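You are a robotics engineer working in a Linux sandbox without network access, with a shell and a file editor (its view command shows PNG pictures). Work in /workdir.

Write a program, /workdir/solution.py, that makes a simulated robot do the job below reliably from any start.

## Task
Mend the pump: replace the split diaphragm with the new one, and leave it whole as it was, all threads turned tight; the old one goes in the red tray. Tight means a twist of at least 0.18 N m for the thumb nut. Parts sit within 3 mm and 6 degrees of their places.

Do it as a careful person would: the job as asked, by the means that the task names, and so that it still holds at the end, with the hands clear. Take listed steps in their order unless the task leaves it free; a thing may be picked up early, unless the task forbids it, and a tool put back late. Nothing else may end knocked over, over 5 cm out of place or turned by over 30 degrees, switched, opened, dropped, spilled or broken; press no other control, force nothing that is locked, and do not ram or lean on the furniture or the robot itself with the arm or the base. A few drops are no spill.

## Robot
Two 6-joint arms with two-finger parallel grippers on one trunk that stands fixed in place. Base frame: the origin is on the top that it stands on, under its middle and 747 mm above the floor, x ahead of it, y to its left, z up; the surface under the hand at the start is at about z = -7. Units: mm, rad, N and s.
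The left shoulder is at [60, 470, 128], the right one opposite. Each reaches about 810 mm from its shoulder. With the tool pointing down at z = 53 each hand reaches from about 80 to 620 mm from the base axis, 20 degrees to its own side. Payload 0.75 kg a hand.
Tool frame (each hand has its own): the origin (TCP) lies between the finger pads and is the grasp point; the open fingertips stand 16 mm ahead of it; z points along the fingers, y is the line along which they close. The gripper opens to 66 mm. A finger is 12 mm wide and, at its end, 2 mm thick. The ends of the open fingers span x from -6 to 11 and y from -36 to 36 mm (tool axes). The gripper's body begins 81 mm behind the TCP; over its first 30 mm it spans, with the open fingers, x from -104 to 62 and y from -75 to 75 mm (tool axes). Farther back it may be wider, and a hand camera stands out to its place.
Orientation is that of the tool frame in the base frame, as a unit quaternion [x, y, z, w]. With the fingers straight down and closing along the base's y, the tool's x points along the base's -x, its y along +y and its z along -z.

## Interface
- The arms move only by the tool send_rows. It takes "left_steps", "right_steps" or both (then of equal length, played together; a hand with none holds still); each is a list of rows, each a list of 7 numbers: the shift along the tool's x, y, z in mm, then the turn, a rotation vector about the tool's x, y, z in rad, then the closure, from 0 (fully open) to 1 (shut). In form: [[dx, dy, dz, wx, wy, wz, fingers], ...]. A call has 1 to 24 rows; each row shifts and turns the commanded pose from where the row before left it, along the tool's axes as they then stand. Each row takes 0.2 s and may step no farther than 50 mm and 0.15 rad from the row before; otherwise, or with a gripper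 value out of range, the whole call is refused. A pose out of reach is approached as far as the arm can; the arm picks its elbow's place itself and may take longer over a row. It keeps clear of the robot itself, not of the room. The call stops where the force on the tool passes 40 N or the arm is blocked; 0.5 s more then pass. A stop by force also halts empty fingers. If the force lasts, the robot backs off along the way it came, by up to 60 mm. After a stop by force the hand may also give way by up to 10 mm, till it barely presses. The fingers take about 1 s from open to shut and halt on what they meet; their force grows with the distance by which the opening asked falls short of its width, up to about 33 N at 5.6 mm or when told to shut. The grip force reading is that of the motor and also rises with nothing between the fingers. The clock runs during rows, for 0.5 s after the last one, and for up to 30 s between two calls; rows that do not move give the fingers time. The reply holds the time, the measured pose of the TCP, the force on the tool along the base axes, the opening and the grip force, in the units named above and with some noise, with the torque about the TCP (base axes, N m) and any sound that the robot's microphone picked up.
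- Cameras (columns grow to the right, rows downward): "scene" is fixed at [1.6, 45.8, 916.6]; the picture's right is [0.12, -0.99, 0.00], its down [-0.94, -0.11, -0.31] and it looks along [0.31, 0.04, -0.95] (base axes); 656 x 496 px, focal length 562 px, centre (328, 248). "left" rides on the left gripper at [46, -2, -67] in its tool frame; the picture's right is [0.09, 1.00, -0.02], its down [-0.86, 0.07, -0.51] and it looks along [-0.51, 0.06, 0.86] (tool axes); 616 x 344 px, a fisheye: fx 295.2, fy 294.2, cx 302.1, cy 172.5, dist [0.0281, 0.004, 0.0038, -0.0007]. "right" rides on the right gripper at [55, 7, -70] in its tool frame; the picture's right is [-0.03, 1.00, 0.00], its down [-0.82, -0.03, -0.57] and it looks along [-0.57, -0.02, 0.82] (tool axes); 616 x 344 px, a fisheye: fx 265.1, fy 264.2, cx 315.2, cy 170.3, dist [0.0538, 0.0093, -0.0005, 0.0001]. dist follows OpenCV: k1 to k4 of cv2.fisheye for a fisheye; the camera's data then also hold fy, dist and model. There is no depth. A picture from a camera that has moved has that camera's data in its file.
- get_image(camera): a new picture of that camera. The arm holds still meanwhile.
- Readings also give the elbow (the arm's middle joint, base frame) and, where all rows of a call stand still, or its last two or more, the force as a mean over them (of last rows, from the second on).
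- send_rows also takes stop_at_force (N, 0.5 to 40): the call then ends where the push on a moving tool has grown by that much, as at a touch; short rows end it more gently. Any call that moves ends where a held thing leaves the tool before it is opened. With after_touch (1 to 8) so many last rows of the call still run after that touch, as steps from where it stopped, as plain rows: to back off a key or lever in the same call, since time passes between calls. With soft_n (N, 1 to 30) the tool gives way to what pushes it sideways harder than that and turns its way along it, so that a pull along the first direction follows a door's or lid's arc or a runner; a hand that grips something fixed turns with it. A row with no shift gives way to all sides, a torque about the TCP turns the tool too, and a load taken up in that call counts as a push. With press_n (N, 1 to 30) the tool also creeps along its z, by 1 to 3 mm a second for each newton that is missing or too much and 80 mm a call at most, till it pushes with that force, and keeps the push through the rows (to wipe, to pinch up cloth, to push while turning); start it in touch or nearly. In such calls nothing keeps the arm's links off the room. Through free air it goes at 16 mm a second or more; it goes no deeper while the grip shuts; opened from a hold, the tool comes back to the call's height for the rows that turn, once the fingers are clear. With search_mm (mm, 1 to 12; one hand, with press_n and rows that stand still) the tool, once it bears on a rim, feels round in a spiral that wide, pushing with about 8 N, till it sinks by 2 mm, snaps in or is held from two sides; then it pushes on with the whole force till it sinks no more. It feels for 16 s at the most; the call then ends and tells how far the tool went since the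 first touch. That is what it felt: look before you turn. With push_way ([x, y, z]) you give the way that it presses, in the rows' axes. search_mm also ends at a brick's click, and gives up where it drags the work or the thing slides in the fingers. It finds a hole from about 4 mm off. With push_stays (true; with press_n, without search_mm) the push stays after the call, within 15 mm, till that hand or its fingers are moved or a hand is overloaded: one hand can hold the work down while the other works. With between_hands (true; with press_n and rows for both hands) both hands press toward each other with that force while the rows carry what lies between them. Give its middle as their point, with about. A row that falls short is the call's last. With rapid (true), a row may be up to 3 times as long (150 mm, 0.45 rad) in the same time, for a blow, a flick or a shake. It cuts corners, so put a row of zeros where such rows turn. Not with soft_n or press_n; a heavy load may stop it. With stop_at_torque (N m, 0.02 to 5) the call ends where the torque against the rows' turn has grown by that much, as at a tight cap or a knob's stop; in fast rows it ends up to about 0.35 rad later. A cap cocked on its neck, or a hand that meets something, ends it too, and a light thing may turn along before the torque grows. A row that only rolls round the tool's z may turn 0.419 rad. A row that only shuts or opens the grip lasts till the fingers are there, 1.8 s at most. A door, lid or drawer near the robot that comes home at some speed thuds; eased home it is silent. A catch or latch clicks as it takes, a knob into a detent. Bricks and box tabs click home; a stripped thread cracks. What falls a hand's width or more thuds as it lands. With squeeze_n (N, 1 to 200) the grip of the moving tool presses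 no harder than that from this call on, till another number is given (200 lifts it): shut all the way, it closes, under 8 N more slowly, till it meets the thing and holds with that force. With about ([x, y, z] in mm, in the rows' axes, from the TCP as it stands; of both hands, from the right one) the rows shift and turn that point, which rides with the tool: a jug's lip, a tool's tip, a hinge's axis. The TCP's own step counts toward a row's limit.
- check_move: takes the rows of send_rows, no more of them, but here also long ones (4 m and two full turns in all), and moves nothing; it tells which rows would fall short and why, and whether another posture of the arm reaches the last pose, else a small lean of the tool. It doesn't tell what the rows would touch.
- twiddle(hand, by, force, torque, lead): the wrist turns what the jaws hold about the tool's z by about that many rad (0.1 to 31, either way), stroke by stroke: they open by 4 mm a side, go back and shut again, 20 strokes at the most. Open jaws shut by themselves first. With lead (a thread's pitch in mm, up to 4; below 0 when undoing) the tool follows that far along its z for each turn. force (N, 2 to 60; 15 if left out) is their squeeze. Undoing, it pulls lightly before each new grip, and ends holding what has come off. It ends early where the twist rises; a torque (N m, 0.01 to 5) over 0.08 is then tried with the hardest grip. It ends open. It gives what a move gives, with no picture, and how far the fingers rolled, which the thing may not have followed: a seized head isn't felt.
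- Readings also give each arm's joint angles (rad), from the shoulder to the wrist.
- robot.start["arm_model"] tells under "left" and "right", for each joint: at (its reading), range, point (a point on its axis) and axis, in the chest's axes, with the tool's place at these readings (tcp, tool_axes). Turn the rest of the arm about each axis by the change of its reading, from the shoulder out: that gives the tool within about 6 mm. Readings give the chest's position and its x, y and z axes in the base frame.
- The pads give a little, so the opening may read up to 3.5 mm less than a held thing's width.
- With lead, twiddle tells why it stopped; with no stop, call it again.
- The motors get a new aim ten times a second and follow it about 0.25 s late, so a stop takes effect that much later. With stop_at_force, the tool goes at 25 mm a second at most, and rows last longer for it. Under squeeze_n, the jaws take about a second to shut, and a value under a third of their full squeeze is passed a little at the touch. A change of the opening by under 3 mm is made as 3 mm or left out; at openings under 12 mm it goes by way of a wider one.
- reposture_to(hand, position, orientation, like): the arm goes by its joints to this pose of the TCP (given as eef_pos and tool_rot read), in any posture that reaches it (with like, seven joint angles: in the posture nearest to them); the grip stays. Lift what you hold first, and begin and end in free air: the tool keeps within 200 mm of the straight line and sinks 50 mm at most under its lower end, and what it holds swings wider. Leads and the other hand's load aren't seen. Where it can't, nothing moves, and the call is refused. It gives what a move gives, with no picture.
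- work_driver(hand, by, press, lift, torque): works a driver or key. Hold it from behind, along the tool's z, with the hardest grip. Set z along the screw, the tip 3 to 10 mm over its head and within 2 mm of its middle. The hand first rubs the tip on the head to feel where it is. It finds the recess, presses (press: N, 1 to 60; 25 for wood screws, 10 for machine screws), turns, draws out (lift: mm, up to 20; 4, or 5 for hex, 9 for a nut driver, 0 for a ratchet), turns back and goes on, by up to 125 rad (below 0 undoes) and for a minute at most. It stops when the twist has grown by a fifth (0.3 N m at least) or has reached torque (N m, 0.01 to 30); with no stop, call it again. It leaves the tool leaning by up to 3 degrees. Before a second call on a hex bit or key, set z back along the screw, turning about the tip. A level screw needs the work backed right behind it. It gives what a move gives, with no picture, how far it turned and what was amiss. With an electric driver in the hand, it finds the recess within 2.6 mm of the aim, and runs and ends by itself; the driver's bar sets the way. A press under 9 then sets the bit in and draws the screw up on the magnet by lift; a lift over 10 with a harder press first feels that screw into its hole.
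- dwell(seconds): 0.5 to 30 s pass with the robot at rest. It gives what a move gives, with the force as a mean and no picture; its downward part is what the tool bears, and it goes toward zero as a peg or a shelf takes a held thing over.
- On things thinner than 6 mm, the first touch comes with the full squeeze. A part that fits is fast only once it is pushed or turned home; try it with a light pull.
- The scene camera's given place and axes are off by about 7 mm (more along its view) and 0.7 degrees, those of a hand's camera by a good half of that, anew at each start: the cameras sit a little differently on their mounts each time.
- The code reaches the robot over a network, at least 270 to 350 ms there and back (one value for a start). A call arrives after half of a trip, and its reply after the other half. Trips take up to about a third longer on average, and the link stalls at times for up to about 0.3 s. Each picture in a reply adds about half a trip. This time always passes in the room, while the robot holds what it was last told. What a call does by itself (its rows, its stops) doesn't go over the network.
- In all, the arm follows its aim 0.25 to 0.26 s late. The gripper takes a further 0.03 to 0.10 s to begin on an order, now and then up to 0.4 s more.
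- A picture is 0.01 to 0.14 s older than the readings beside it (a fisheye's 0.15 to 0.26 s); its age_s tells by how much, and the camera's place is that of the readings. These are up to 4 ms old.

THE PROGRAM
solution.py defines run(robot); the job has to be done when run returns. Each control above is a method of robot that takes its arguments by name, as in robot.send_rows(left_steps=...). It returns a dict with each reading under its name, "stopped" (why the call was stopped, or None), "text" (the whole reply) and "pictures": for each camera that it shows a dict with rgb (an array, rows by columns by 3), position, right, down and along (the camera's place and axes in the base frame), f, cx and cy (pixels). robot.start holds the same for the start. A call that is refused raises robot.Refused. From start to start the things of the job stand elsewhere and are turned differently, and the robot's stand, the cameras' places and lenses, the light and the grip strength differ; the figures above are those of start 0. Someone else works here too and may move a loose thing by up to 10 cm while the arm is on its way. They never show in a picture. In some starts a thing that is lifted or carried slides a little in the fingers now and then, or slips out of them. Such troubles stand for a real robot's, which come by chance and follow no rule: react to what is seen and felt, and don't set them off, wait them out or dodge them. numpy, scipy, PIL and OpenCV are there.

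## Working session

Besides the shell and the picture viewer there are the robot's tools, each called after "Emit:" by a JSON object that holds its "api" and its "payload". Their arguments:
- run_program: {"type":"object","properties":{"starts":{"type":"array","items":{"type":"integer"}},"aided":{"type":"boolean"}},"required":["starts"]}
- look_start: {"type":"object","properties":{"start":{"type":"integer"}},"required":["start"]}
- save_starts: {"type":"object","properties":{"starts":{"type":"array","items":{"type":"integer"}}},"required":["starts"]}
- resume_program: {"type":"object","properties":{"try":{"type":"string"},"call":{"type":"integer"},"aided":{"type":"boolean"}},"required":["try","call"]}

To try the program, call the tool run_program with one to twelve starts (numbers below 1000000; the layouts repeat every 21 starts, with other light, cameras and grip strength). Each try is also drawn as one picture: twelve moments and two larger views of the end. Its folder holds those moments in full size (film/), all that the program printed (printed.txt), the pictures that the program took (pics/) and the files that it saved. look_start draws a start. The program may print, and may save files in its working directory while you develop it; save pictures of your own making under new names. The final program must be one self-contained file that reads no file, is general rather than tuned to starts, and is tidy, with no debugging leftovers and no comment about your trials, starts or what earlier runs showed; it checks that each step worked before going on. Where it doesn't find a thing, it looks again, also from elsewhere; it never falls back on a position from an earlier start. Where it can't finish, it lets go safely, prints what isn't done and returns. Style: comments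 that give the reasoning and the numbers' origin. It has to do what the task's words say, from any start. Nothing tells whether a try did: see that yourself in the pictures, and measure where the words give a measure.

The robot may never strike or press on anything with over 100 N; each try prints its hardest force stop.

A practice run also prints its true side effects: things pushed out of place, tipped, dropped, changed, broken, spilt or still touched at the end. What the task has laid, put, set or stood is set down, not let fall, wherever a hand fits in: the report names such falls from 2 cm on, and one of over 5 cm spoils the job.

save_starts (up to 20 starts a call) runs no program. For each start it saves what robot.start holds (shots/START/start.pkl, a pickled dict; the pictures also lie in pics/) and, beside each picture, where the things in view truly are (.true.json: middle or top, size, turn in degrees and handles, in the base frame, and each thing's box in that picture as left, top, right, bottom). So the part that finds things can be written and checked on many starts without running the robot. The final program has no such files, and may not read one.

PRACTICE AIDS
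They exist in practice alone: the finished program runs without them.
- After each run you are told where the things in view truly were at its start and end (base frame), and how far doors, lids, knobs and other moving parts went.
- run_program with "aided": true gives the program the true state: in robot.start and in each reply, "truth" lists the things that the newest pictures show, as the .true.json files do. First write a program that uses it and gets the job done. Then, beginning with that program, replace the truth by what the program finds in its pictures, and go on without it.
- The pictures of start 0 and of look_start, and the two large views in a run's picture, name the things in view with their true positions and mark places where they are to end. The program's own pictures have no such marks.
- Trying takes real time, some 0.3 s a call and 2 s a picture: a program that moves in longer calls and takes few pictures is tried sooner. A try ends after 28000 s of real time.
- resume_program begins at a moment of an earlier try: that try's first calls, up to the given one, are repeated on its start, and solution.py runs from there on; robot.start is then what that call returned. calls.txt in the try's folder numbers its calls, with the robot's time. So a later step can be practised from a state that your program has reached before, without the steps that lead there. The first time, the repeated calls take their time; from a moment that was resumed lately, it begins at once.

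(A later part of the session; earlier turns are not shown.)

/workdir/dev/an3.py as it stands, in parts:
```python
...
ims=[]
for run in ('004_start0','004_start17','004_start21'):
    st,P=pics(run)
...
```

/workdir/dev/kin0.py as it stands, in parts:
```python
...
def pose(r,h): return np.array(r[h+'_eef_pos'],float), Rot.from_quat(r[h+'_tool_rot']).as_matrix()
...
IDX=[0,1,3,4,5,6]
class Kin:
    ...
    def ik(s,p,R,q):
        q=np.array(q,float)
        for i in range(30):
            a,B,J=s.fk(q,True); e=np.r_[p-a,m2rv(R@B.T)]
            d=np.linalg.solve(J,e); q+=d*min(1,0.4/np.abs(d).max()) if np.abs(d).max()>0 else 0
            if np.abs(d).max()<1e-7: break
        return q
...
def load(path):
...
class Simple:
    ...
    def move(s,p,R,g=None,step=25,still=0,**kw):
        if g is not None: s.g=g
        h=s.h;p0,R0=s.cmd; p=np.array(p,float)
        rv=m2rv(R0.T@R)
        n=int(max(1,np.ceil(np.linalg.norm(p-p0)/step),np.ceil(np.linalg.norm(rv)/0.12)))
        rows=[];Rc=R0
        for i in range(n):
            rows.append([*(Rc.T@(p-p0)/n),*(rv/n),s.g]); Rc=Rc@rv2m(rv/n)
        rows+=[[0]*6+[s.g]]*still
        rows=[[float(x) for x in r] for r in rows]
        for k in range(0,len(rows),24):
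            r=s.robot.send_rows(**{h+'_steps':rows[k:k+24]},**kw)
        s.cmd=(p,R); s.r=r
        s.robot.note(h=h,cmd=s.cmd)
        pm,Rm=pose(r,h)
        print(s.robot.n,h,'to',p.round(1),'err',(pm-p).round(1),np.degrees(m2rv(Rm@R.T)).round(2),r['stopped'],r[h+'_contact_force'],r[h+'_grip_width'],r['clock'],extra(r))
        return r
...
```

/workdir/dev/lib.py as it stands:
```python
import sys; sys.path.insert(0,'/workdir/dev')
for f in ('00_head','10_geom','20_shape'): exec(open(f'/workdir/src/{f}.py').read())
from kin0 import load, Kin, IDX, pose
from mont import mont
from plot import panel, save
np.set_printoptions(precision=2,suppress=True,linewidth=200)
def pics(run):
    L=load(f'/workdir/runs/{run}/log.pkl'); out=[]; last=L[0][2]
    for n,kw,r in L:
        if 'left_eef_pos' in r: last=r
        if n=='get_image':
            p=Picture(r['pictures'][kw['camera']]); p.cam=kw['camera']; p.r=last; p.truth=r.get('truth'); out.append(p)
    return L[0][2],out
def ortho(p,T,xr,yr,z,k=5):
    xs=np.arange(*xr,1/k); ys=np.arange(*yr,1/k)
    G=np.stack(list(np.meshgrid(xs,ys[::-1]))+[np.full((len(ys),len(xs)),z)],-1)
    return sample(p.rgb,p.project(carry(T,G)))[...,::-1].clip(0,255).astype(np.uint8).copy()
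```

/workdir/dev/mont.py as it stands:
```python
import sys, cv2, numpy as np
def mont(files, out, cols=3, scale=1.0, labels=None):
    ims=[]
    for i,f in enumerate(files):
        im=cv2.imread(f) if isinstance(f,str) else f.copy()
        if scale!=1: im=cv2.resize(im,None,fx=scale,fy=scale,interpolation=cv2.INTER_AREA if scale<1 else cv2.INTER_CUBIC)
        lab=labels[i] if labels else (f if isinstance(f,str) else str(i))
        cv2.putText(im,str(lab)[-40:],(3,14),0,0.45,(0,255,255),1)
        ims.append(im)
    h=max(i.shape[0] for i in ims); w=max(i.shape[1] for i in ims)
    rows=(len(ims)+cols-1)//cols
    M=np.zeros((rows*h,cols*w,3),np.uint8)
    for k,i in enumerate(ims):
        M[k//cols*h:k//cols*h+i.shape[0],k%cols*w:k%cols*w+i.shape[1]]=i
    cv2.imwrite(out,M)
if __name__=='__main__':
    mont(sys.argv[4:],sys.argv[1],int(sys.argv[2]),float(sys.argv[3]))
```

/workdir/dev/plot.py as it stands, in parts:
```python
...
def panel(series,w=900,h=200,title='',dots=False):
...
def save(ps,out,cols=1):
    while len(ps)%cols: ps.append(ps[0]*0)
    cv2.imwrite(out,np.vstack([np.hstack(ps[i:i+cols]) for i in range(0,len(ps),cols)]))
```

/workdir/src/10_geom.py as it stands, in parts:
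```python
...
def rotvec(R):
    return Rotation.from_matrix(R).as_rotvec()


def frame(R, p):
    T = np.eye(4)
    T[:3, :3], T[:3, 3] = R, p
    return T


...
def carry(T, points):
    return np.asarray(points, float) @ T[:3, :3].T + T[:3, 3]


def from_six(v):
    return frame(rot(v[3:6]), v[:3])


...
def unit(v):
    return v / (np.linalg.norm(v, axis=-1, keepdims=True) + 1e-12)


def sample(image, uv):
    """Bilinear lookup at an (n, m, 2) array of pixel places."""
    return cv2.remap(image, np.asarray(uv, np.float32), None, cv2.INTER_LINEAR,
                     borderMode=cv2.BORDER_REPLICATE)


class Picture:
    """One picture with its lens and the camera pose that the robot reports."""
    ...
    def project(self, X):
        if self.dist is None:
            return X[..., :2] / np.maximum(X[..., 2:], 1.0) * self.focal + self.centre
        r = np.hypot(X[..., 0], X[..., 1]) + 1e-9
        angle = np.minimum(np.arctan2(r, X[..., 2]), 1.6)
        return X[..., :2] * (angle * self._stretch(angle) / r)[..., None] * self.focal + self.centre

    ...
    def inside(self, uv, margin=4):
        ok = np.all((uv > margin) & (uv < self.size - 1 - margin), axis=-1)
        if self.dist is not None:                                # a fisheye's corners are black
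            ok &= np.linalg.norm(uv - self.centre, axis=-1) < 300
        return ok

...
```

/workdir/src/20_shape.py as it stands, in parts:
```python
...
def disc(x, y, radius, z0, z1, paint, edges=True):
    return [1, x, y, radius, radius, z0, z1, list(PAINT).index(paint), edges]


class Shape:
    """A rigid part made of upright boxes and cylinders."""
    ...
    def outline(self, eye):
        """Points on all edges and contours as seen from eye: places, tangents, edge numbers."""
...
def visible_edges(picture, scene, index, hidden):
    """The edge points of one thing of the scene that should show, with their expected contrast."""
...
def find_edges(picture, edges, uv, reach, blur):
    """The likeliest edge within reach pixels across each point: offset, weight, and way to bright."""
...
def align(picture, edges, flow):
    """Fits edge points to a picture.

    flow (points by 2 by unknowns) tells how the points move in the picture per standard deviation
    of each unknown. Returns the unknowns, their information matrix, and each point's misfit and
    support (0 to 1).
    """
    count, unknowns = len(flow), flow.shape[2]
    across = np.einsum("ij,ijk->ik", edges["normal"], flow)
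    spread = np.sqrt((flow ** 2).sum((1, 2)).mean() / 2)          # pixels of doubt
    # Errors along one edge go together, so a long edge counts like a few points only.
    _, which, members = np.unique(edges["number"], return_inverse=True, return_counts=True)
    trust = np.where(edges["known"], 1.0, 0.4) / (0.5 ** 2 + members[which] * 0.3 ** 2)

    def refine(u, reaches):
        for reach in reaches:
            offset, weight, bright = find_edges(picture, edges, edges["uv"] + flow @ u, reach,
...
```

View /workdir/view/a.png

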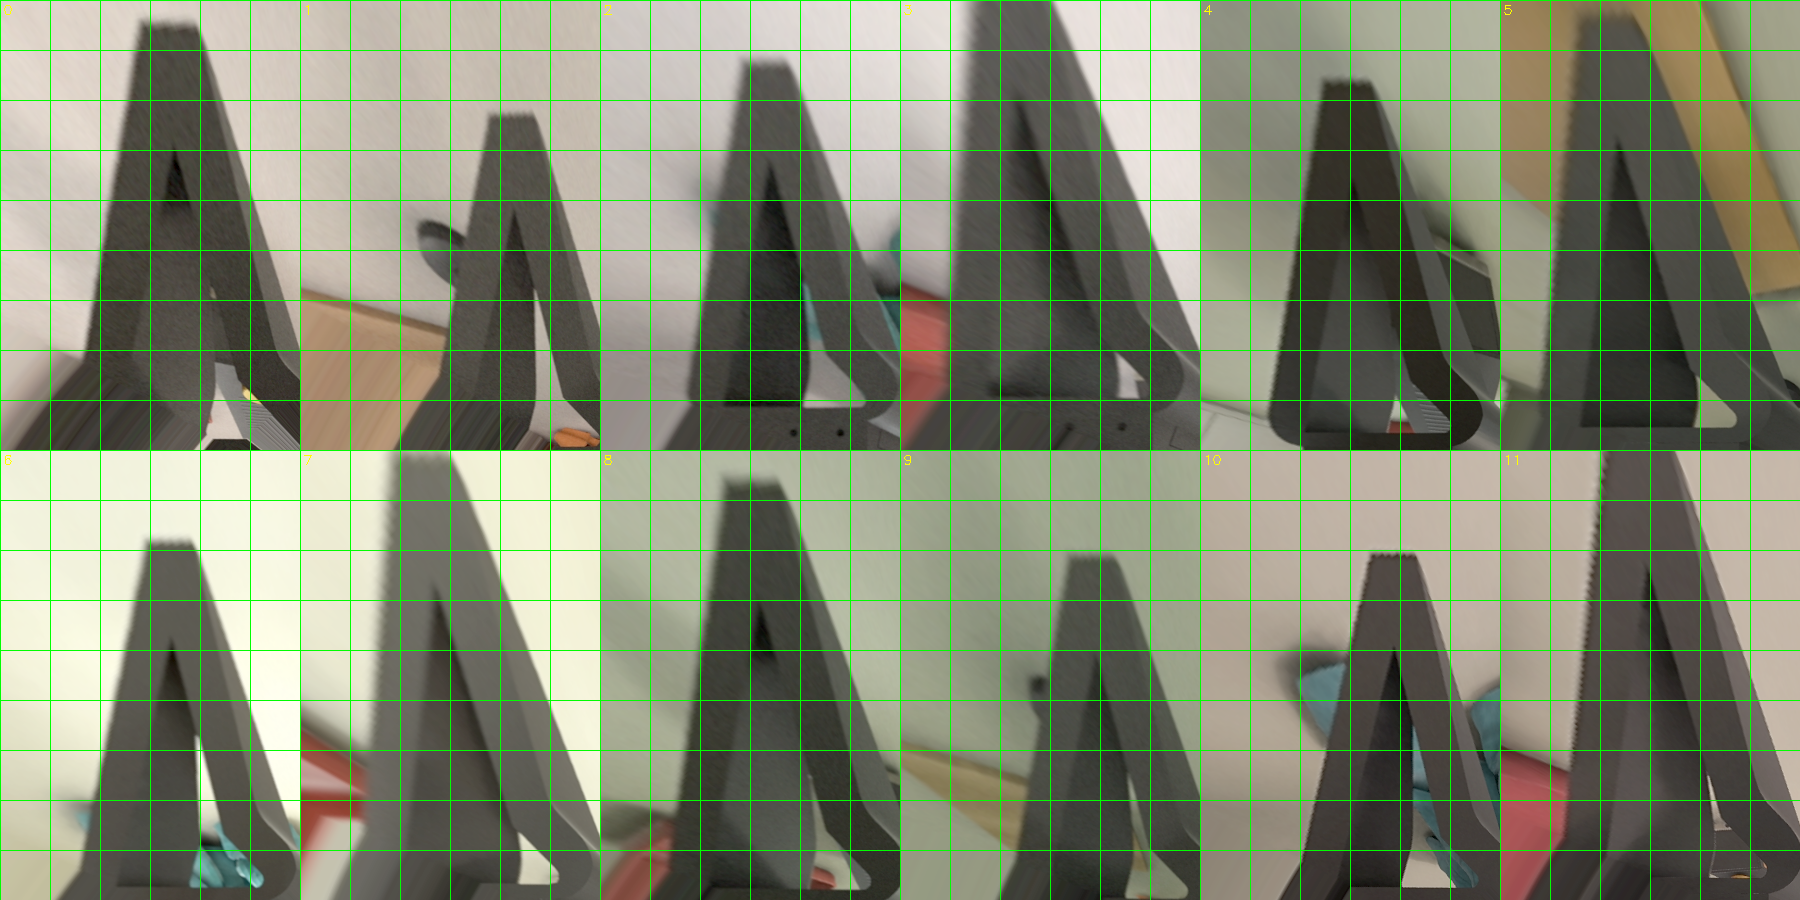

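```bash
cd /workdir; cat > dev/an4.py <<'E'
from lib import *
import pickle
groups=[]
for run in ('004_start0','004_start17','004_start21'):
    st,P=pics(run); groups+= [P[0:4],P[37:41]]
for i in range(20):
    s=pickle.load(open(f'/workdir/shots/{i}/start.pkl','rb'))
    for h in ('left','right'):
        p=Picture(s['pictures'][h]);p.cam=h;p.r=s;groups.append([p])
def pts(g,w):
    x0,x1,zt,xa,xb,yb,y0,th,ya=g
    P=[];T=[];N=[];S=[]
    for sg in (-1,1):
        c=np.array([(xa,ya,-32),(x0,y0,zt),(x1,y0,zt),(x1,th,zt),(xb,yb,-22)]); c[:,1]=sg*(c[:,1]+w/2)
        for k,n in ((0,20),(1,8),(3,20)):
            t=(np.arange(n)[:,None]+1)/(n+1)
            P.append(c[k]+t*(c[k+1]-c[k]));T.append(np.tile(unit(c[k+1]-c[k])*sg,(n,1)));N.append(np.full(n,k+5+5*sg))
    return np.vstack(P),np.vstack(T),np.concatenate(N)
sig=np.r_[[2.8]*3,[0.005]*3]
def uvf(p,g,e,dt=0):
    Tt=frame(pose(p.r,p.cam)[1],pose(p.r,p.cam)[0]); C=inv(Tt)@p.read
    C=frame(rot(e[3:])@C[:3,:3],C[:3,3]+e[:3])
    P,T,N=pts(g,p.r[p.cam+'_grip_width'])
    return p.project(carry(inv(C),P+dt*T))
g=np.array([-3.5,6.5,16,-12,18,20,0,2,0.]); E=np.zeros((len(groups),6))
for it in range(7):
    H=np.diag(1/np.array([5,5,.1,5,1,5,1,.3,1])**2);b=np.zeros(9);ims=[];res=[]
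    for k,G in enumerate(groups):
        A=[];y=[]
        for p in G:
            def edges(e):
                uv=uvf(p,g,e);n=unit((uvf(p,g,e,.1)-uv)[:,::-1]*[1,-1])
                fl=np.stack([(uvf(p,g,e+0.01*d)-uv)*100 for d in np.diag(sig)],-1)
                return dict(uv=uv,normal=n,contrast=np.tile([1.,0,0],(len(uv),1)),known=np.ones(len(uv),bool),number=pts(g,0)[2]),fl
            if p is G[0] and it<4:
                ed,fl=edges(np.zeros(6)); u,C,mis,sup=align(p,ed,fl); E[k]=u*sig
            ed,fl=edges(E[k]);uv=ed['uv']
            off,w,br=find_edges(p,ed,uv,8 if it<3 else 3,0.8); w=w/(1+(off/(4 if it<3 else 1))**2)
            Jg=np.stack([((uvf(p,g+0.01*d,E[k])-uv)*100*ed['normal']).sum(1) for d in np.eye(9)],-1)
            A.append(np.c_[Jg,np.einsum('ij,ijk->ik',ed['normal'],fl),0.3*br]*np.sqrt(w)[:,None]);y.append(off*np.sqrt(w)); res.append(np.median(abs(off)))
            im=p.rgb[...,::-1].astype(np.uint8).copy()
            for a in uv: cv2.circle(im,tuple(np.round(a).astype(int)),1,(0,255,0),-1)
            ims.append(im[80:300,100:520])
        A=np.vstack(A);y=np.concatenate(y);HH=A.T@A;bb=A.T@y;HH[9:,9:]+=np.eye(7);bb[9:15]-=E[k]/sig
        Ci=np.linalg.inv(HH[9:,9:]); H+=HH[:9,:9]-HH[:9,9:]@Ci@HH[9:,:9]; b+=bb[:9]-HH[:9,9:]@Ci@bb[9:]
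        E[k]+=(Ci@bb[9:])[:6]*sig
        if it==6 and k<8: print(E[k,:3],np.degrees(E[k,3:]),0.3*(Ci@bb[9:])[6],np.sqrt(np.diag(Ci))[:6]*sig*[1,1,1,57,57,57])
    g=g+np.linalg.solve(H,b); print(g,np.median(res))
print(E.mean(0)*[1,1,1,57,57,57],E.std(0)*[1,1,1,57,57,57]); print(np.array(res)); print(np.linalg.norm(E[:,:3],axis=1))
mont(ims[::4],'/workdir/view/a.png',4)
E
time python3 dev/an4.py
```

```text
[ -1.11   8.05  15.98 -16.83  20.08  15.86  -0.2    2.44   3.63] 1.2936108
[ -0.42   8.76  15.95 -18.21  19.45  15.25  -0.18   2.98   4.79] 0.5894997
[ -0.29   9.23  15.93 -18.14  17.98  17.36  -0.13   2.59   4.88] 0.5284275
[ -0.42   9.31  15.9  -18.04  17.13  18.33  -0.05   2.22   4.85] 0.34486306
[ -0.54   9.31  15.88 -18.14  16.91  18.4   -0.04   1.94   4.85] 0.37911466
[ -0.58   9.31  15.87 -18.13  16.86  18.41  -0.04   1.82   4.84] 0.27784032
[-4.34 -4.77  1.22] [-0.59  0.1  -0.13] 0.15364282463122825 [0.13 0.16 0.23 0.09 0.11 0.07]
[ 5.43  3.94 -9.56] [0.25 0.28 0.1 ] -0.09930364336557432 [0.21 0.28 0.33 0.11 0.14 0.12]
[ 8.11  2.36 -3.31] [ 0.09  0.13 -0.12] 0.046916036744112856 [0.2  0.27 0.28 0.1  0.15 0.12]
[ 3.9   2.53 -2.03] [-0.22  0.02 -0.02] -0.12042604263335374 [0.17 0.23 0.28 0.1  0.12 0.1 ]
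[ 0.16 -3.15  0.12] [-0.04 -0.23 -0.24] -0.2335590962283697 [0.15 0.21 0.25 0.1  0.12 0.09]
[ 0.13  3.62 -2.59] [-0.3  -0.16  0.13] -0.016206089783251606 [0.15 0.19 0.25 0.09 0.12 0.08]
[-4.12 -3.85  0.74] [-0.18  0.01  0.24] -0.05620637149331454 [0.18 0.32 0.34 0.17 0.18 0.12]
[ 5.77  3.33 -9.16] [ 0.06  0.11 -0.01] 0.049956373438442433 [0.32 0.5  0.53 0.2  0.22 0.17]
[ -0.58   9.32  15.85 -18.1   16.85  18.4   -0.04   1.79   4.83] 0.1450432
[ 0.   -0.29  0.32 -0.03  0.    0.04] [3.67 2.83 3.95 0.16 0.13 0.18]
[0.59 0.26 0.56 0.13 0.22 0.15 0.11 0.14 0.17 0.11 0.19 0.11 0.17 0.11 0.11 0.27 0.12 0.17 0.28 0.14 0.48 0.19 0.18 0.13 0.12 0.16 0.16 0.14 0.11 0.16 0.12 0.17 0.15 0.13 0.13 0.1  0.13 0.17 0.15
 0.12 0.22 0.16 0.11 0.17 0.1  0.1  0.12 0.16 0.14 0.12 0.11 0.18 0.16 0.11 0.16 0.23 0.31 0.17 0.09 0.11 0.17 0.12 0.09 0.11]
[ 6.56 11.68  9.08  5.07  3.16  4.45  5.68 11.33  1.71  4.22  4.98  2.66  7.56  6.16  4.33  3.78  4.7   4.29  3.94  2.31  7.74  6.13  2.39  3.81  3.03  6.94  9.33  3.14  9.8   5.32  4.45  2.75  4.07
  7.49  4.11  7.72  2.19  6.33 10.08 10.92  8.88  5.    2.15  4.65  2.35  4.33]
real	0m12.345s
user	0m11.543s
sys	0m2.043s
```

View /workdir/view/a.png

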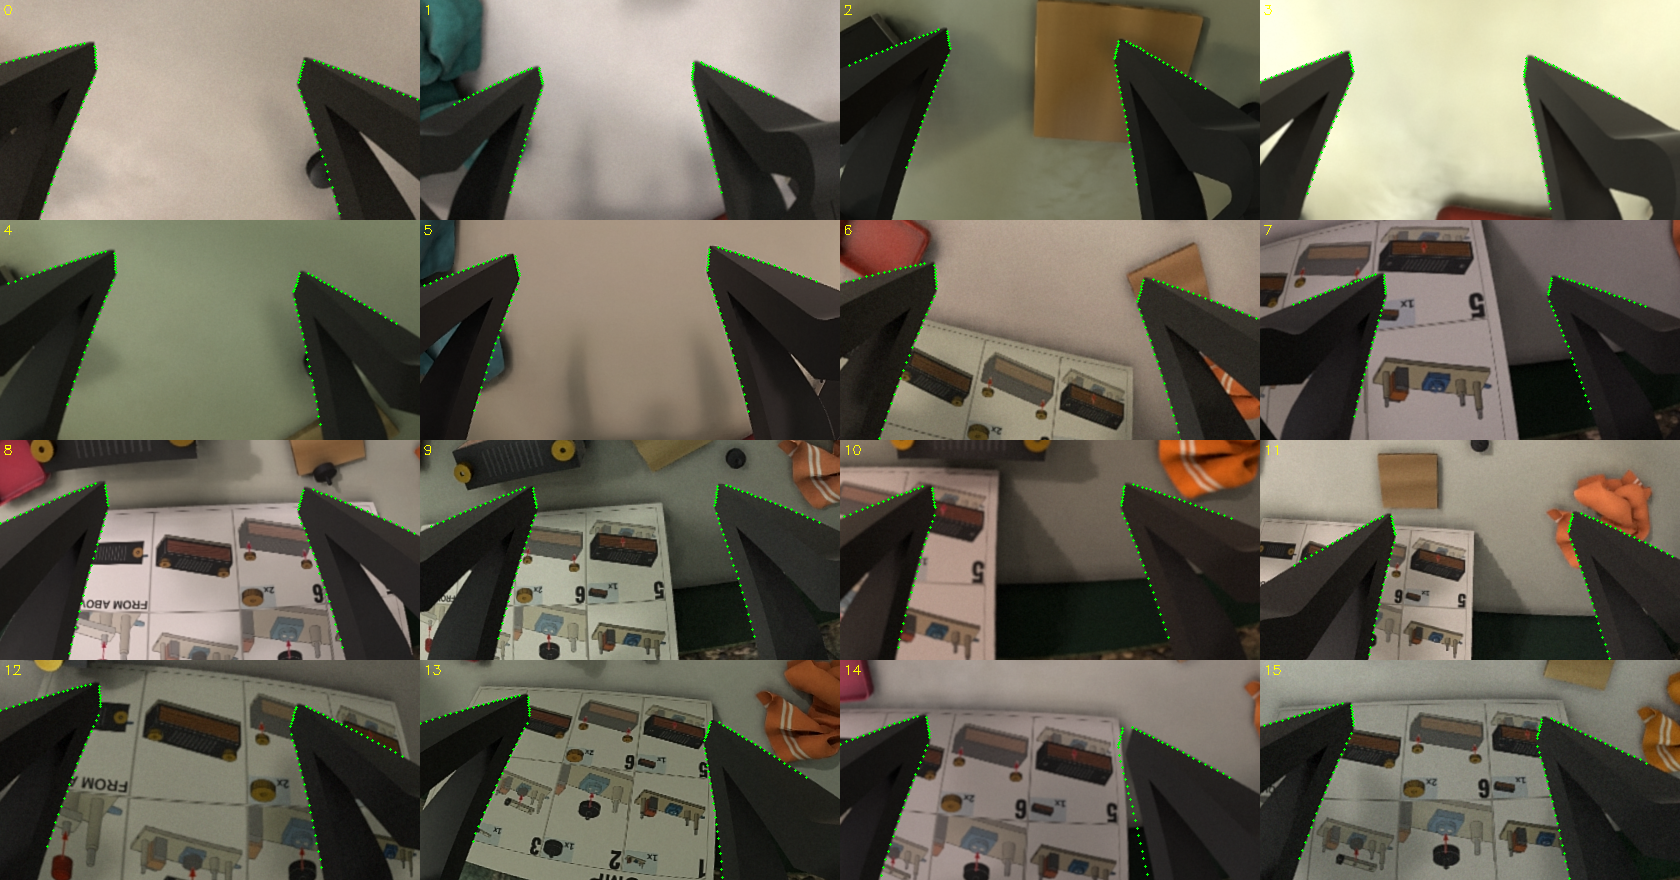

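```bash
cd /workdir; cat >> dev/lib.py <<'E'
FING=np.array([(-18.1,4.83,-32),(-0.58,0,15.9),(9.32,0,15.9),(9.32,1.8,15.9),(16.85,18.4,-22)])
def toolT(p): return frame(pose(p.r,p.cam)[1],pose(p.r,p.cam)[0])
def fpts(w):
    P=[];T=[];N=[]
    for sg in (-1,1):
        c=FING.copy(); c[:,1]=sg*(c[:,1]+w/2)
        for k,n in ((0,20),(1,8),(3,20)):
            t=(np.arange(n)[:,None]+1)/(n+1)
            P.append(c[k]+t*(c[k+1]-c[k]));T.append(np.tile(unit(c[k+1]-c[k])*sg,(n,1)));N.append(np.full(n,k+5+5*sg))
    return np.vstack(P),np.vstack(T),np.concatenate(N)
def fitmount(p):
    C=inv(toolT(p))@p.read; sig=np.r_[[4]*3,[0.005]*3]; P,T,N=fpts(p.r[p.cam+'_grip_width'])
    for it in range(3):
        f=lambda e,dt=0:p.project(carry(inv(C@from_six(e)),P+dt*T)); z=np.zeros(6); uv=f(z)
        ed=dict(uv=uv,normal=unit((f(z,.1)-uv)[:,::-1]*[1,-1]),contrast=np.tile([1.,0,0],(len(uv),1)),known=np.ones(len(uv),bool),number=N)
        u=align(p,ed,np.stack([(f(0.01*d)-uv)*100 for d in np.diag(sig)],-1))[0]; C=C@from_six(u*sig); sig=sig*[.3,.3,.3,.7,.7,.7]
    return C
def fmask(p,C):
    m=np.zeros(p.size[::-1],np.uint8); w=p.r[p.cam+'_grip_width']
    for sg in (-1,1):
        c=np.vstack([[(-22,4,-66)],FING,[(25,22,-30),(25,90,-30),(-22,90,-66)]]); c[:,1]=sg*(c[:,1]+w/2)
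        c=np.vstack([np.linspace(c[i-1],c[i],8) for i in range(len(c))])
        cv2.fillPoly(m,[np.round(p.project(carry(inv(C),c))).astype(np.int32)],1)
    m=cv2.dilate(m,np.ones((9,9),np.uint8)); p.mask=m
    return lambda uv,X: sample(m,uv[None])[0]>0
def fitcam(p,things,T,sig,hidden,rounds=3):
    for it in range(rounds):
        scene=[(s,inv(T)@W,k) for s,W,k in things]
        es=[visible_edges(p,scene,i,hidden) for i in range(len(scene))]
        X=np.vstack([carry(W,e['point']*k) for e,(s,W,k) in zip(es,things)])
        ed={k:np.concatenate([e[k] for e in es]) for k in es[0]}
        fl=np.stack([(p.project(carry(inv(T@from_six(0.01*d)),X))-ed['uv'])*100 for d in np.diag(sig)],-1)
        u,C,mis,sup=align(p,ed,fl); T=T@from_six(u*sig); C=C*np.outer(sig,sig); sig=sig*0.4
    ed['uv']=ed['uv']+fl@u; ed['sup']=sup; ed['mis']=mis
    return T,C,ed
def draw(p,ed,k=2,gamma=0.7):
    im=cv2.resize((255*(p.rgb[...,::-1]/255)**gamma).astype(np.uint8),None,fx=k,fy=k,interpolation=cv2.INTER_CUBIC)
    if getattr(p,'mask',None) is not None: cv2.drawContours(im,cv2.findContours(cv2.resize(p.mask,None,fx=k,fy=k),0,1)[0],-1,(255,0,0),1)
    for a,s,kn in zip(ed['uv'],ed['sup'],ed['known']): cv2.circle(im,tuple(np.round((a+.5)*k-.5).astype(int)),1,((0,255,0) if kn else (255,255,0)) if s>0.3 else (0,0,255) if kn else (255,0,255),-1)
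    return im
E
cat > dev/an5.py <<'E'
from lib import *
st,P=pics('004_start17'); tr={t['name']:t for t in st['truth']}
s=166.3/160; c=tr['pump cover']; W=at(*c['centre'][:2],-2,np.radians(c['yaw']))
sh=Shape([box(-80,80,-29,29,11.6,60.6,'cover'),disc(-68,0,12.3,60.6,73.6,'brass'),disc(68,0,12.3,61.2,74.2,'brass')])
ims=[];o=[];sd=[]
for off in (0,37):
  C=fitmount(P[off])
  for p in P[off+5:off+37:3]:
    T,_,ed=fitcam(p,[(sh,W,s)],toolT(p)@C,np.r_[[6]*3,[0.05]*3],fmask(p,C))
    ims.append(draw(p,ed,1)); o.append(ortho(p,inv(T)@W,(-90*s,90*s),(-35*s,35*s),60.6*s,10/s)[:699,:1799])
im=np.median(o,0); im=(255*(im/255)**.6).astype(np.uint8); im[50::100,::4]=(0,255,0); im[::4,::100]=(0,255,0)
cv2.imwrite('/workdir/view/b.png',im); mont(ims[::2][:9],'/workdir/view/a.png',3)
E
time python3 dev/an5.py
```

```text
real	0m7.166s
user	0m6.912s
sys	0m1.135s
```

View /workdir/view/a.png

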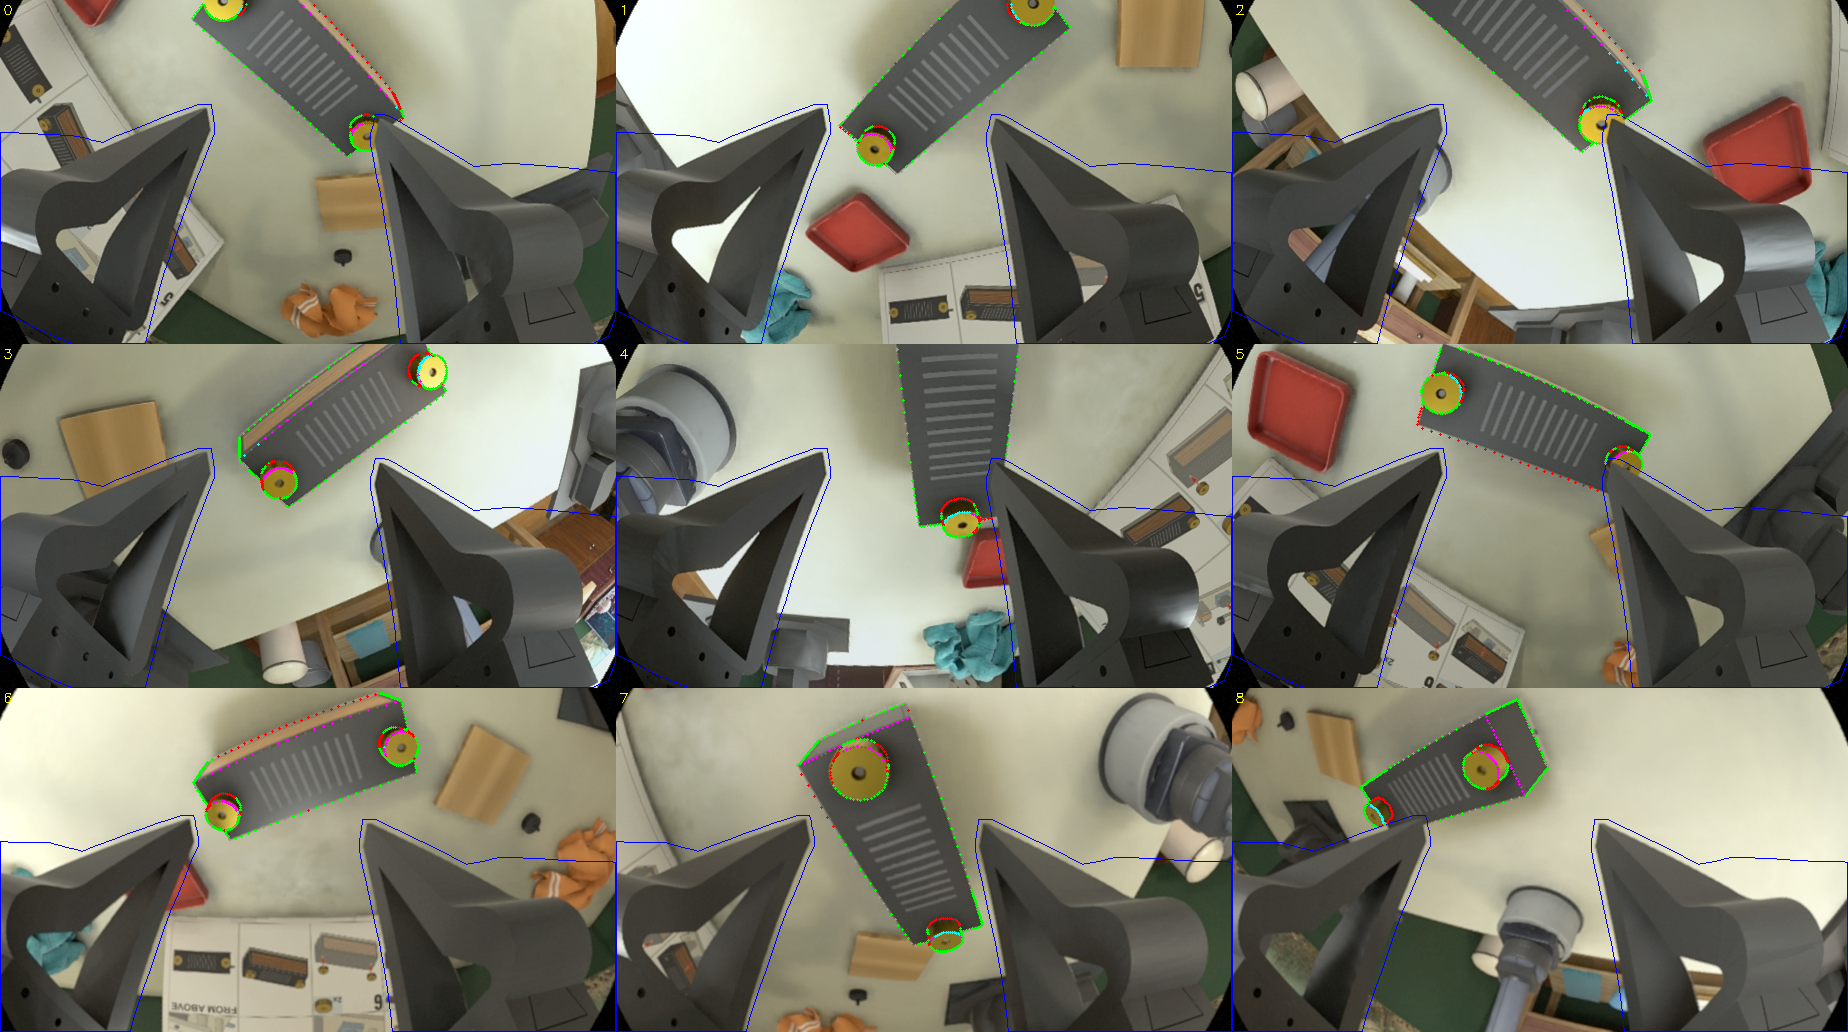

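View /workdir/view/b.png

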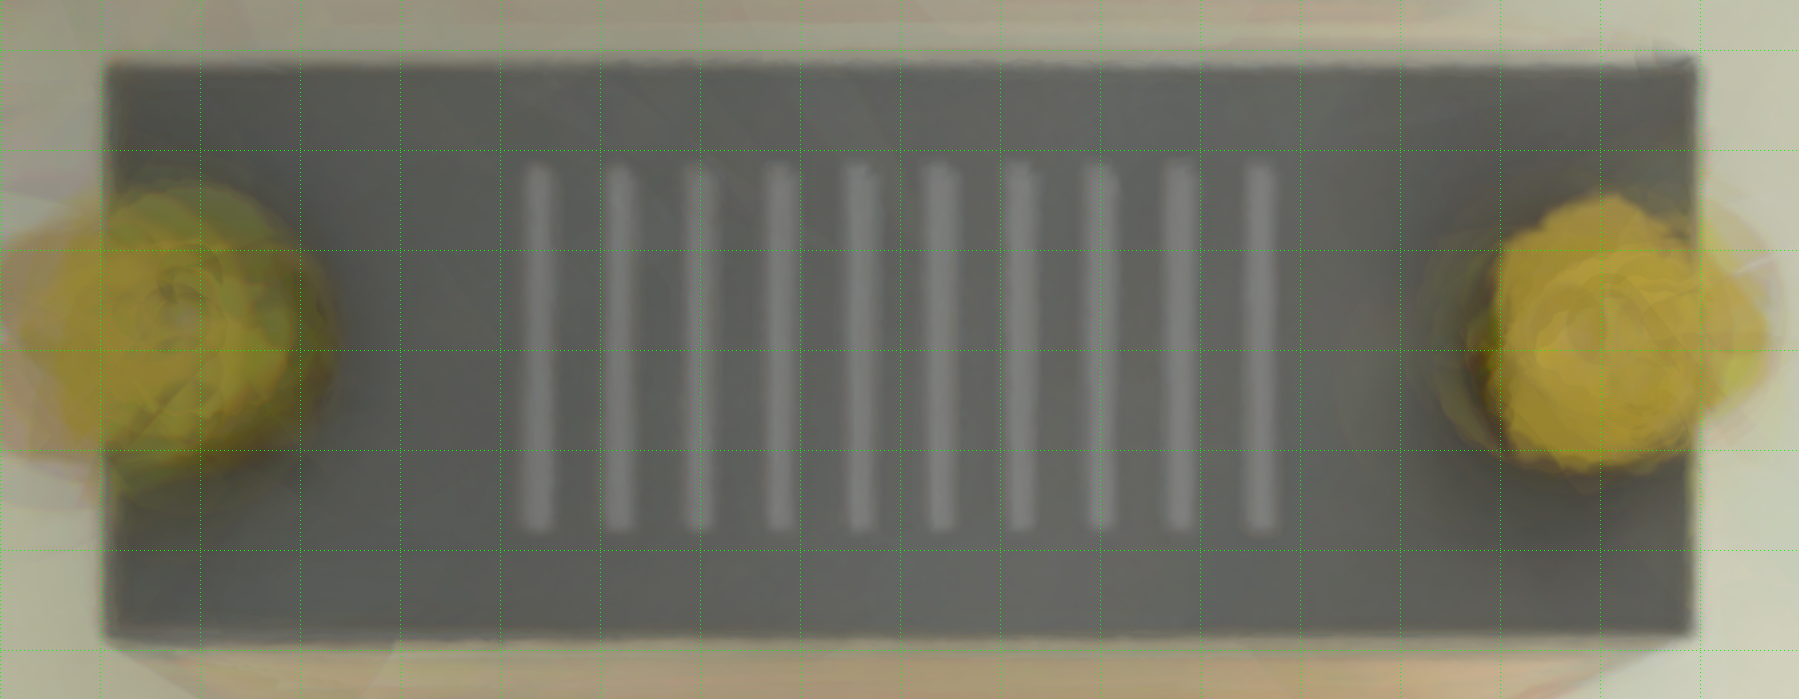

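```bash
cd /workdir; cat >> dev/lib.py <<'E'
from scipy.spatial import cKDTree
def geofit(views,build,g,gs,iters=3,verbose=True):
    """views: pictures with .T (camera pose), .hidden ; build(g,p)-> things"""
    keys=list(gs); g=dict(g); g0=dict(g)
    for it in range(iters):
        H=np.diag([1/gs[k]**2 for k in keys]); b=H@np.array([g0[k]-g[k] for k in keys]); n=len(keys); sup=[]
        for p in views:
            th=build(g,p)
            p.T,p.C,ed=fitcam(p,th,p.T,np.r_[[2.5]*3,[0.015]*3],p.hidden,1); p.ed=ed; Ti=inv(p.T)
            def allpts(th): return [s.outline(carry(inv(W),p.T[:3,3])/k)[0] for s,W,k in th]
            base=allpts(th); idx=[cKDTree(a).query(ed['point'][ed['thing']==i])[1] for i,a in enumerate(base)]
            def world(th,pts): return np.vstack([carry(W,a[i]*k) for a,i,(s,W,k) in zip(pts,idx,th)])
            X=world(th,base); uv=p.project(carry(Ti,X)); cols=[]
            for k in keys:
                for e in (1e-4,-1e-4,0):
                    t2=build(dict(g,**{k:g[k]+e}),p); a=allpts(t2)
                    if all(len(x)==len(y) for x,y in zip(a,base)): break
                cols.append(((p.project(carry(Ti,world(t2,a)))-uv)*ed['normal']).sum(1)/(e or 1))
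            for d in np.diag([5,5,5,.05,.05,.05]): cols.append(((p.project(carry(inv(p.T@from_six(0.01*d)),X))-uv)*100*ed['normal']).sum(1))
            off,w,br=find_edges(p,ed,uv,3,0.8); w=np.sqrt(w/(1+(off/1.2)**2)**2*np.where(ed['known'],1,.5)); sup.append(np.mean(w**2))
            A=np.c_[np.array(cols).T,0.3*br]*w[:,None]; HH=A.T@A; bb=A.T@(off*w); HH[n:,n:]+=np.eye(7); Ci=np.linalg.inv(HH[n:,n:])
            H+=HH[:n,:n]-HH[:n,n:]@Ci@HH[n:,:n]; b+=bb[:n]-HH[:n,n:]@Ci@bb[n:]
        d=np.linalg.solve(H,b)
        for k,x in zip(keys,d): g[k]+=x*1.3
        if verbose: print(round(np.mean(sup),3),{k:round(float(g[k]),3 if gs[k]<0.2 else 2) for k in keys} if it in(iters-1,) else '')
    return g
def grid(im,k,x0,y1):
    im=(255*(np.array(im)/255)**.6).astype(np.uint8)
    for x in range(int(np.ceil(x0/10))*10,int(x0+im.shape[1]/k),10): im[::4,int((x-x0)*k)]=(0,255,0); cv2.putText(im,str(x),(int((x-x0)*k)+2,im.shape[0]-3),0,.4,(0,255,255))
    for y in range(int(y1//10)*10,int(y1-im.shape[0]/k),-10): im[int((y1-y)*k),::4]=(0,255,0); cv2.putText(im,str(y),(2,int((y1-y)*k)-2),0,.4,(0,255,255))
    return im
def plane(p,W,s,ax,val,ur,vr,k=5):
    U,V=np.meshgrid(np.arange(*ur,1/k),np.arange(vr[1],vr[0],-1/k)); c=[U,V]; c.insert(ax,U*0+val)
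    uv=p.project(carry(inv(p.T)@W,np.stack(c,-1)*s)); im=sample(p.rgb,uv)[...,::-1].copy()
    im[~p.inside(uv)|(sample(p.mask,uv)>0)]=np.nan
    return im
E
cat > dev/an5.py <<'E'
from lib import *
import warnings; warnings.simplefilter('ignore')
st,P=pics('004_start17'); tr={t['name']:t for t in st['truth']}
s=166.3/160; c=tr['pump cover']; W=at(*c['centre'][:2],-2,np.radians(c['yaw']))
def build(g,p):
    return [(Shape([box(-80,80,-g['w'],g['w'],g['z0'],60.6,'cover'),box(-g['wx'],g['wx'],-g['ww'],g['ww'],g['wz0'],g['wz1'],'wood')]+[box(x-g['vw'],x+g['vw'],-g['vl'],g['vl'],g['vz']-.3,g['vz'],'vent') for x in range(-36,37,8)]+
     [disc(-g['nx'],0,g['nr'],60.6,g['n1'],'brass'),disc(g['nx'],0,g['nr'],61.2,g['n2'],'brass'),disc(-g['nx'],0,g['hr'],g['n1']-.1,g['n1']+.05,'hole'),disc(g['nx'],0,g['hr'],g['n2']-.1,g['n2']+.05,'hole')]),W,s)]
g=dict(w=28.5,z0=11.6,wx=75,ww=29,wz0=18,wz1=54,vw=1.3,vl=18,vz=60.8,nx=68,nr=12.2,n1=73.6,n2=74.2,hr=3.3)
V=[]
for off in (0,37):
  C=fitmount(P[off])
  for p in P[off+5:off+37]:
    p.hidden=fmask(p,C); p.T,_,ed=fitcam(p,build(g,p),toolT(p)@C,np.r_[[6]*3,[0.05]*3],p.hidden); V.append(p)
g=geofit(V,build,g,{k:2 for k in g},4)
eye=np.array([carry(inv(W),p.T[:3,3]) for p in V])
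o=[]
for ax,sg,val,ur in ((1,1,29,(-95,90)),(1,-1,-29,(-95,90)),(0,-1,-80,(-40,40)),(0,1,80,(-40,40))):
    o.append(grid(np.nanmedian([plane(V[i],W,s,ax,val,ur,(-5,80)) for i in np.argsort(-sg*eye[:,ax]/eye[:,2])[:3]],0),5,ur[0],80))
mont(o,'/workdir/view/b.png',2)
E
time python3 dev/an5.py
```

```text
0.671 
0.685 
0.69 
0.703 {'w': 28.81, 'z0': 12.01, 'wx': 75.52, 'ww': 29.09, 'wz0': 17.65, 'wz1': 54.34, 'vw': 1.29, 'vl': 18.05, 'vz': 61.28, 'nx': 68.06, 'nr': 12.65, 'n1': 73.53, 'n2': 74.2, 'hr': 3.27}
real	0m38.004s
user	0m39.169s
sys	0m3.671s
```

View /workdir/view/b.png

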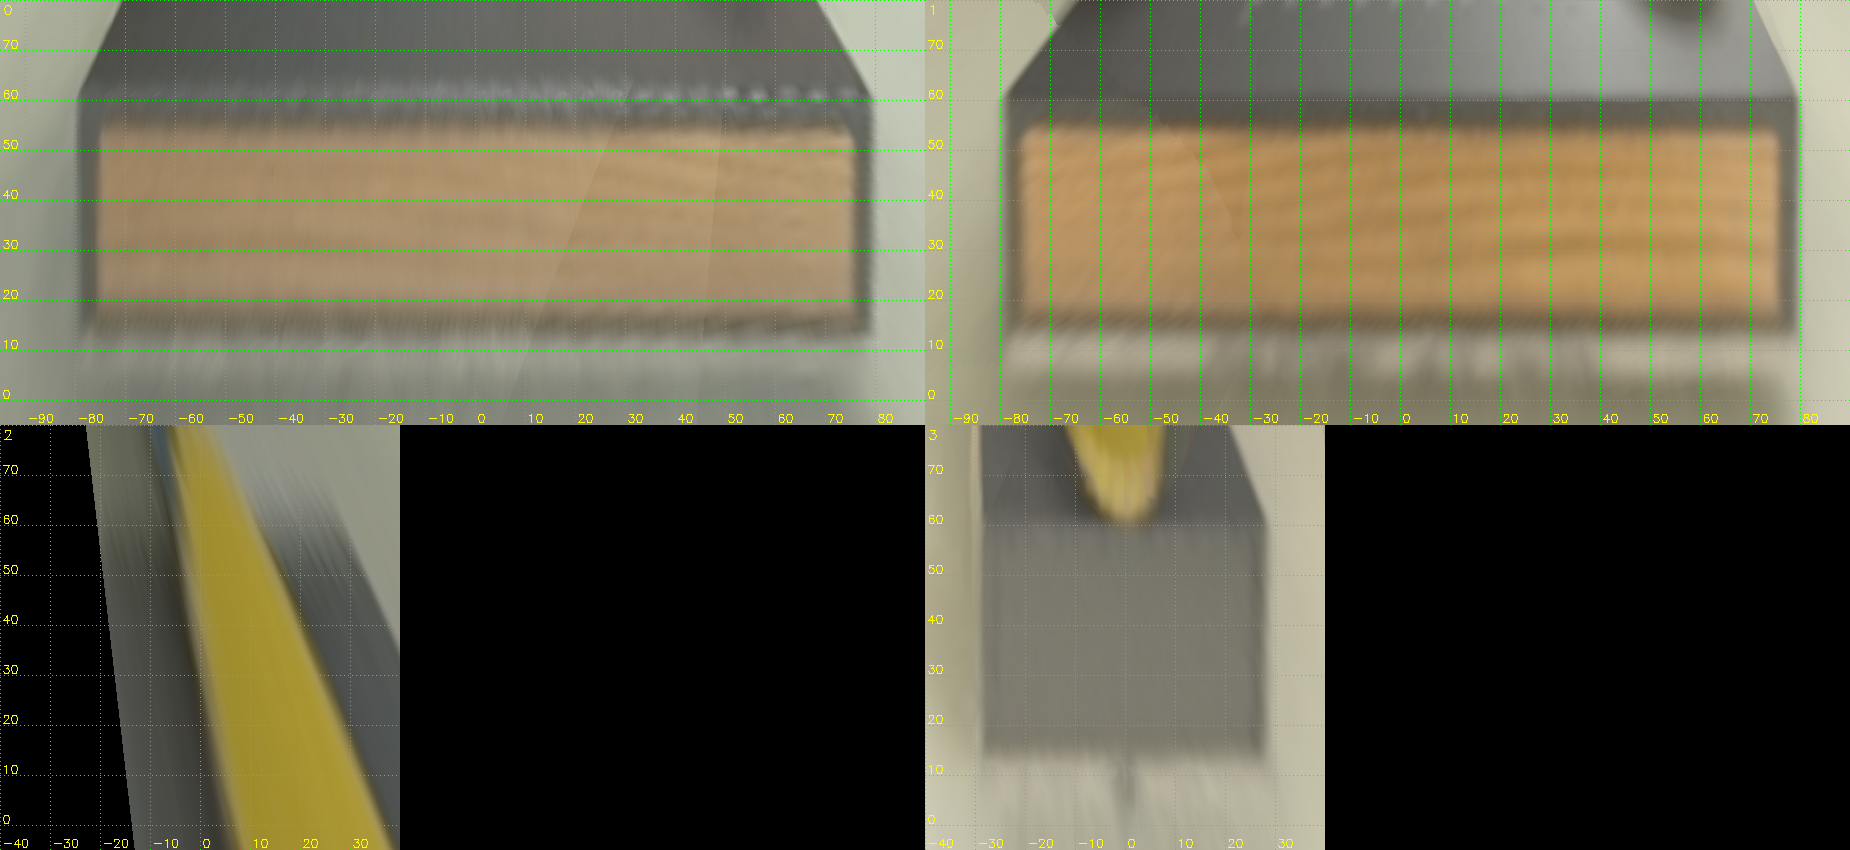

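```bash
cd /workdir; cat > dev/an6.py <<'E'
from lib import *
import pickle
out=[]
for run,s,z in (('004_start17',166.3/160,-2.3),('004_start0',149.7/160,-6.9),('004_start21',149.7/160,-6.9)):
    st,P=pics(run); tr={t['name']:t for t in st['truth']}
    c=tr['pump cover']; W=at(*c['centre'][:2],z,np.radians(c['yaw']))
    def build(g,p):
        return [(Shape([box(-80,80,-28.6,28.6,12,61,'cover'),box(-75.5,75.5,-29,29,17.5,54.5,'wood')]+[box(x-1.25,x+1.25,-18,18,61,61.4,'vent') for x in range(-36,37,8)]+
         [disc(-68,0,12.4,61,g['n1'],'brass'),disc(68,0,12.4,61.2,g['n2'],'brass'),disc(-68,0,3.3,g['n1']-.1,g['n1']+.05,'hole'),disc(68,0,3.3,g['n2']-.1,g['n2']+.05,'hole')]),W,s)]
    g=dict(n1=74.3,n2=75)
    V=[]
    for off in (0,37):
      C=fitmount(P[off])
      for p in P[off+5:off+37]:
        p.hidden=fmask(p,C); p.M=C; p.T,_,ed=fitcam(p,build(g,p),toolT(p)@C,np.r_[[6]*3,[0.05]*3],p.hidden); V.append(p)
    g=geofit(V,build,g,{k:2 for k in g},2)
    for h in ('left','right'):
        out.append(dict(run=run,h=h,st={k:v for k,v in st.items() if k!='pictures'},W=W,s=s,V=[dict(T=p.T,C=p.C,M=p.M,read=p.read,tool=toolT(p),q=np.array(p.r[h+'_joint angles'])[IDX],sup=p.ed['sup'].mean()) for p in V if p.cam==h]))
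pickle.dump(out,open('/workdir/dev/kin.pkl','wb'))
E
time python3 dev/an6.py; cat > dev/an7.py <<'E'
from lib import *
import pickle
ps=[]
for D in pickle.load(open('/workdir/dev/kin.pkl','rb')):
    K=Kin(D['st'],D['h']); dq=[];e=[]
    for v in D['V']:
        if v['sup']<0.5: dq.append([np.nan]*6);e.append([np.nan]*6);continue
        T=v['T']@inv(v['M']); q0=K.ik(v['tool'][:3,3],v['tool'][:3,:3],v['q'])
        dq.append(1000*(K.ik(T[:3,3],T[:3,:3],q0)-q0)); e.append(np.r_[T[:3,3]-v['tool'][:3,3],np.degrees(rotvec(T[:3,:3]@v['tool'][:3,:3].T))])
    dq=np.array(dq);e=np.array(e); print(D['run'],D['h'],np.nanmedian(dq,0),np.nanstd(dq,0),np.nanmedian(e,0))
    ps+=[panel(list(dq.T),600,250,D['run']+D['h']),panel(list(e.T[:3]),600,250),panel(list(e.T[3:]),600,250)]
save(ps,'/workdir/view/a.png',3)
E
python3 dev/an7.py
```

```text
0.674 
0.676 {'n1': 73.95, 'n2': 74.69}
0.625 
0.629 {'n1': 75.09, 'n2': 75.62}
0.667 
0.673 {'n1': 75.04, 'n2': 75.61}
004_start17 left [ -4.34 -15.42  17.56  31.04 -30.61 -11.49] [4.64 4.16 7.52 6.14 8.36 5.91] [-3.4  -2.77  1.38 -2.08  1.07 -0.15]
004_start17 right [-28.01   2.6   -6.24  32.21  41.14 -82.21] [ 3.99  8.83 16.88  7.86 10.63  5.42] [ 6.15 -8.99 -0.57 -1.68  2.06  3.03]
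004_start0 left [-8.81 -4.18  4.28 23.14  3.86  3.34] [5.51 5.13 8.67 7.99 8.37 7.19] [-0.71  1.34  1.24 -0.3   1.31  0.9 ]
004_start0 right [  1.7  -13.03  16.84  21.99 -36.53 -36.09] [ 4.02 41.25 82.76  9.21 43.39 10.54] [-3.71  4.79  1.93  1.98  0.47  2.16]
004_start21 left [-8.43 -4.5   2.65 20.54  1.81  5.37] [4.2  4.52 7.5  7.87 8.75 5.81] [-0.62  1.21  0.98 -0.31  1.19  0.92]
004_start21 right [  0.81 -13.62  19.59  22.16 -35.9  -40.37] [ 4.27 21.81 43.55  9.66 26.25  7.94] [-3.38  4.55  1.29  1.85  0.61  2.32]
real	1m11.303s
user	1m15.586s
sys	0m4.871s
```

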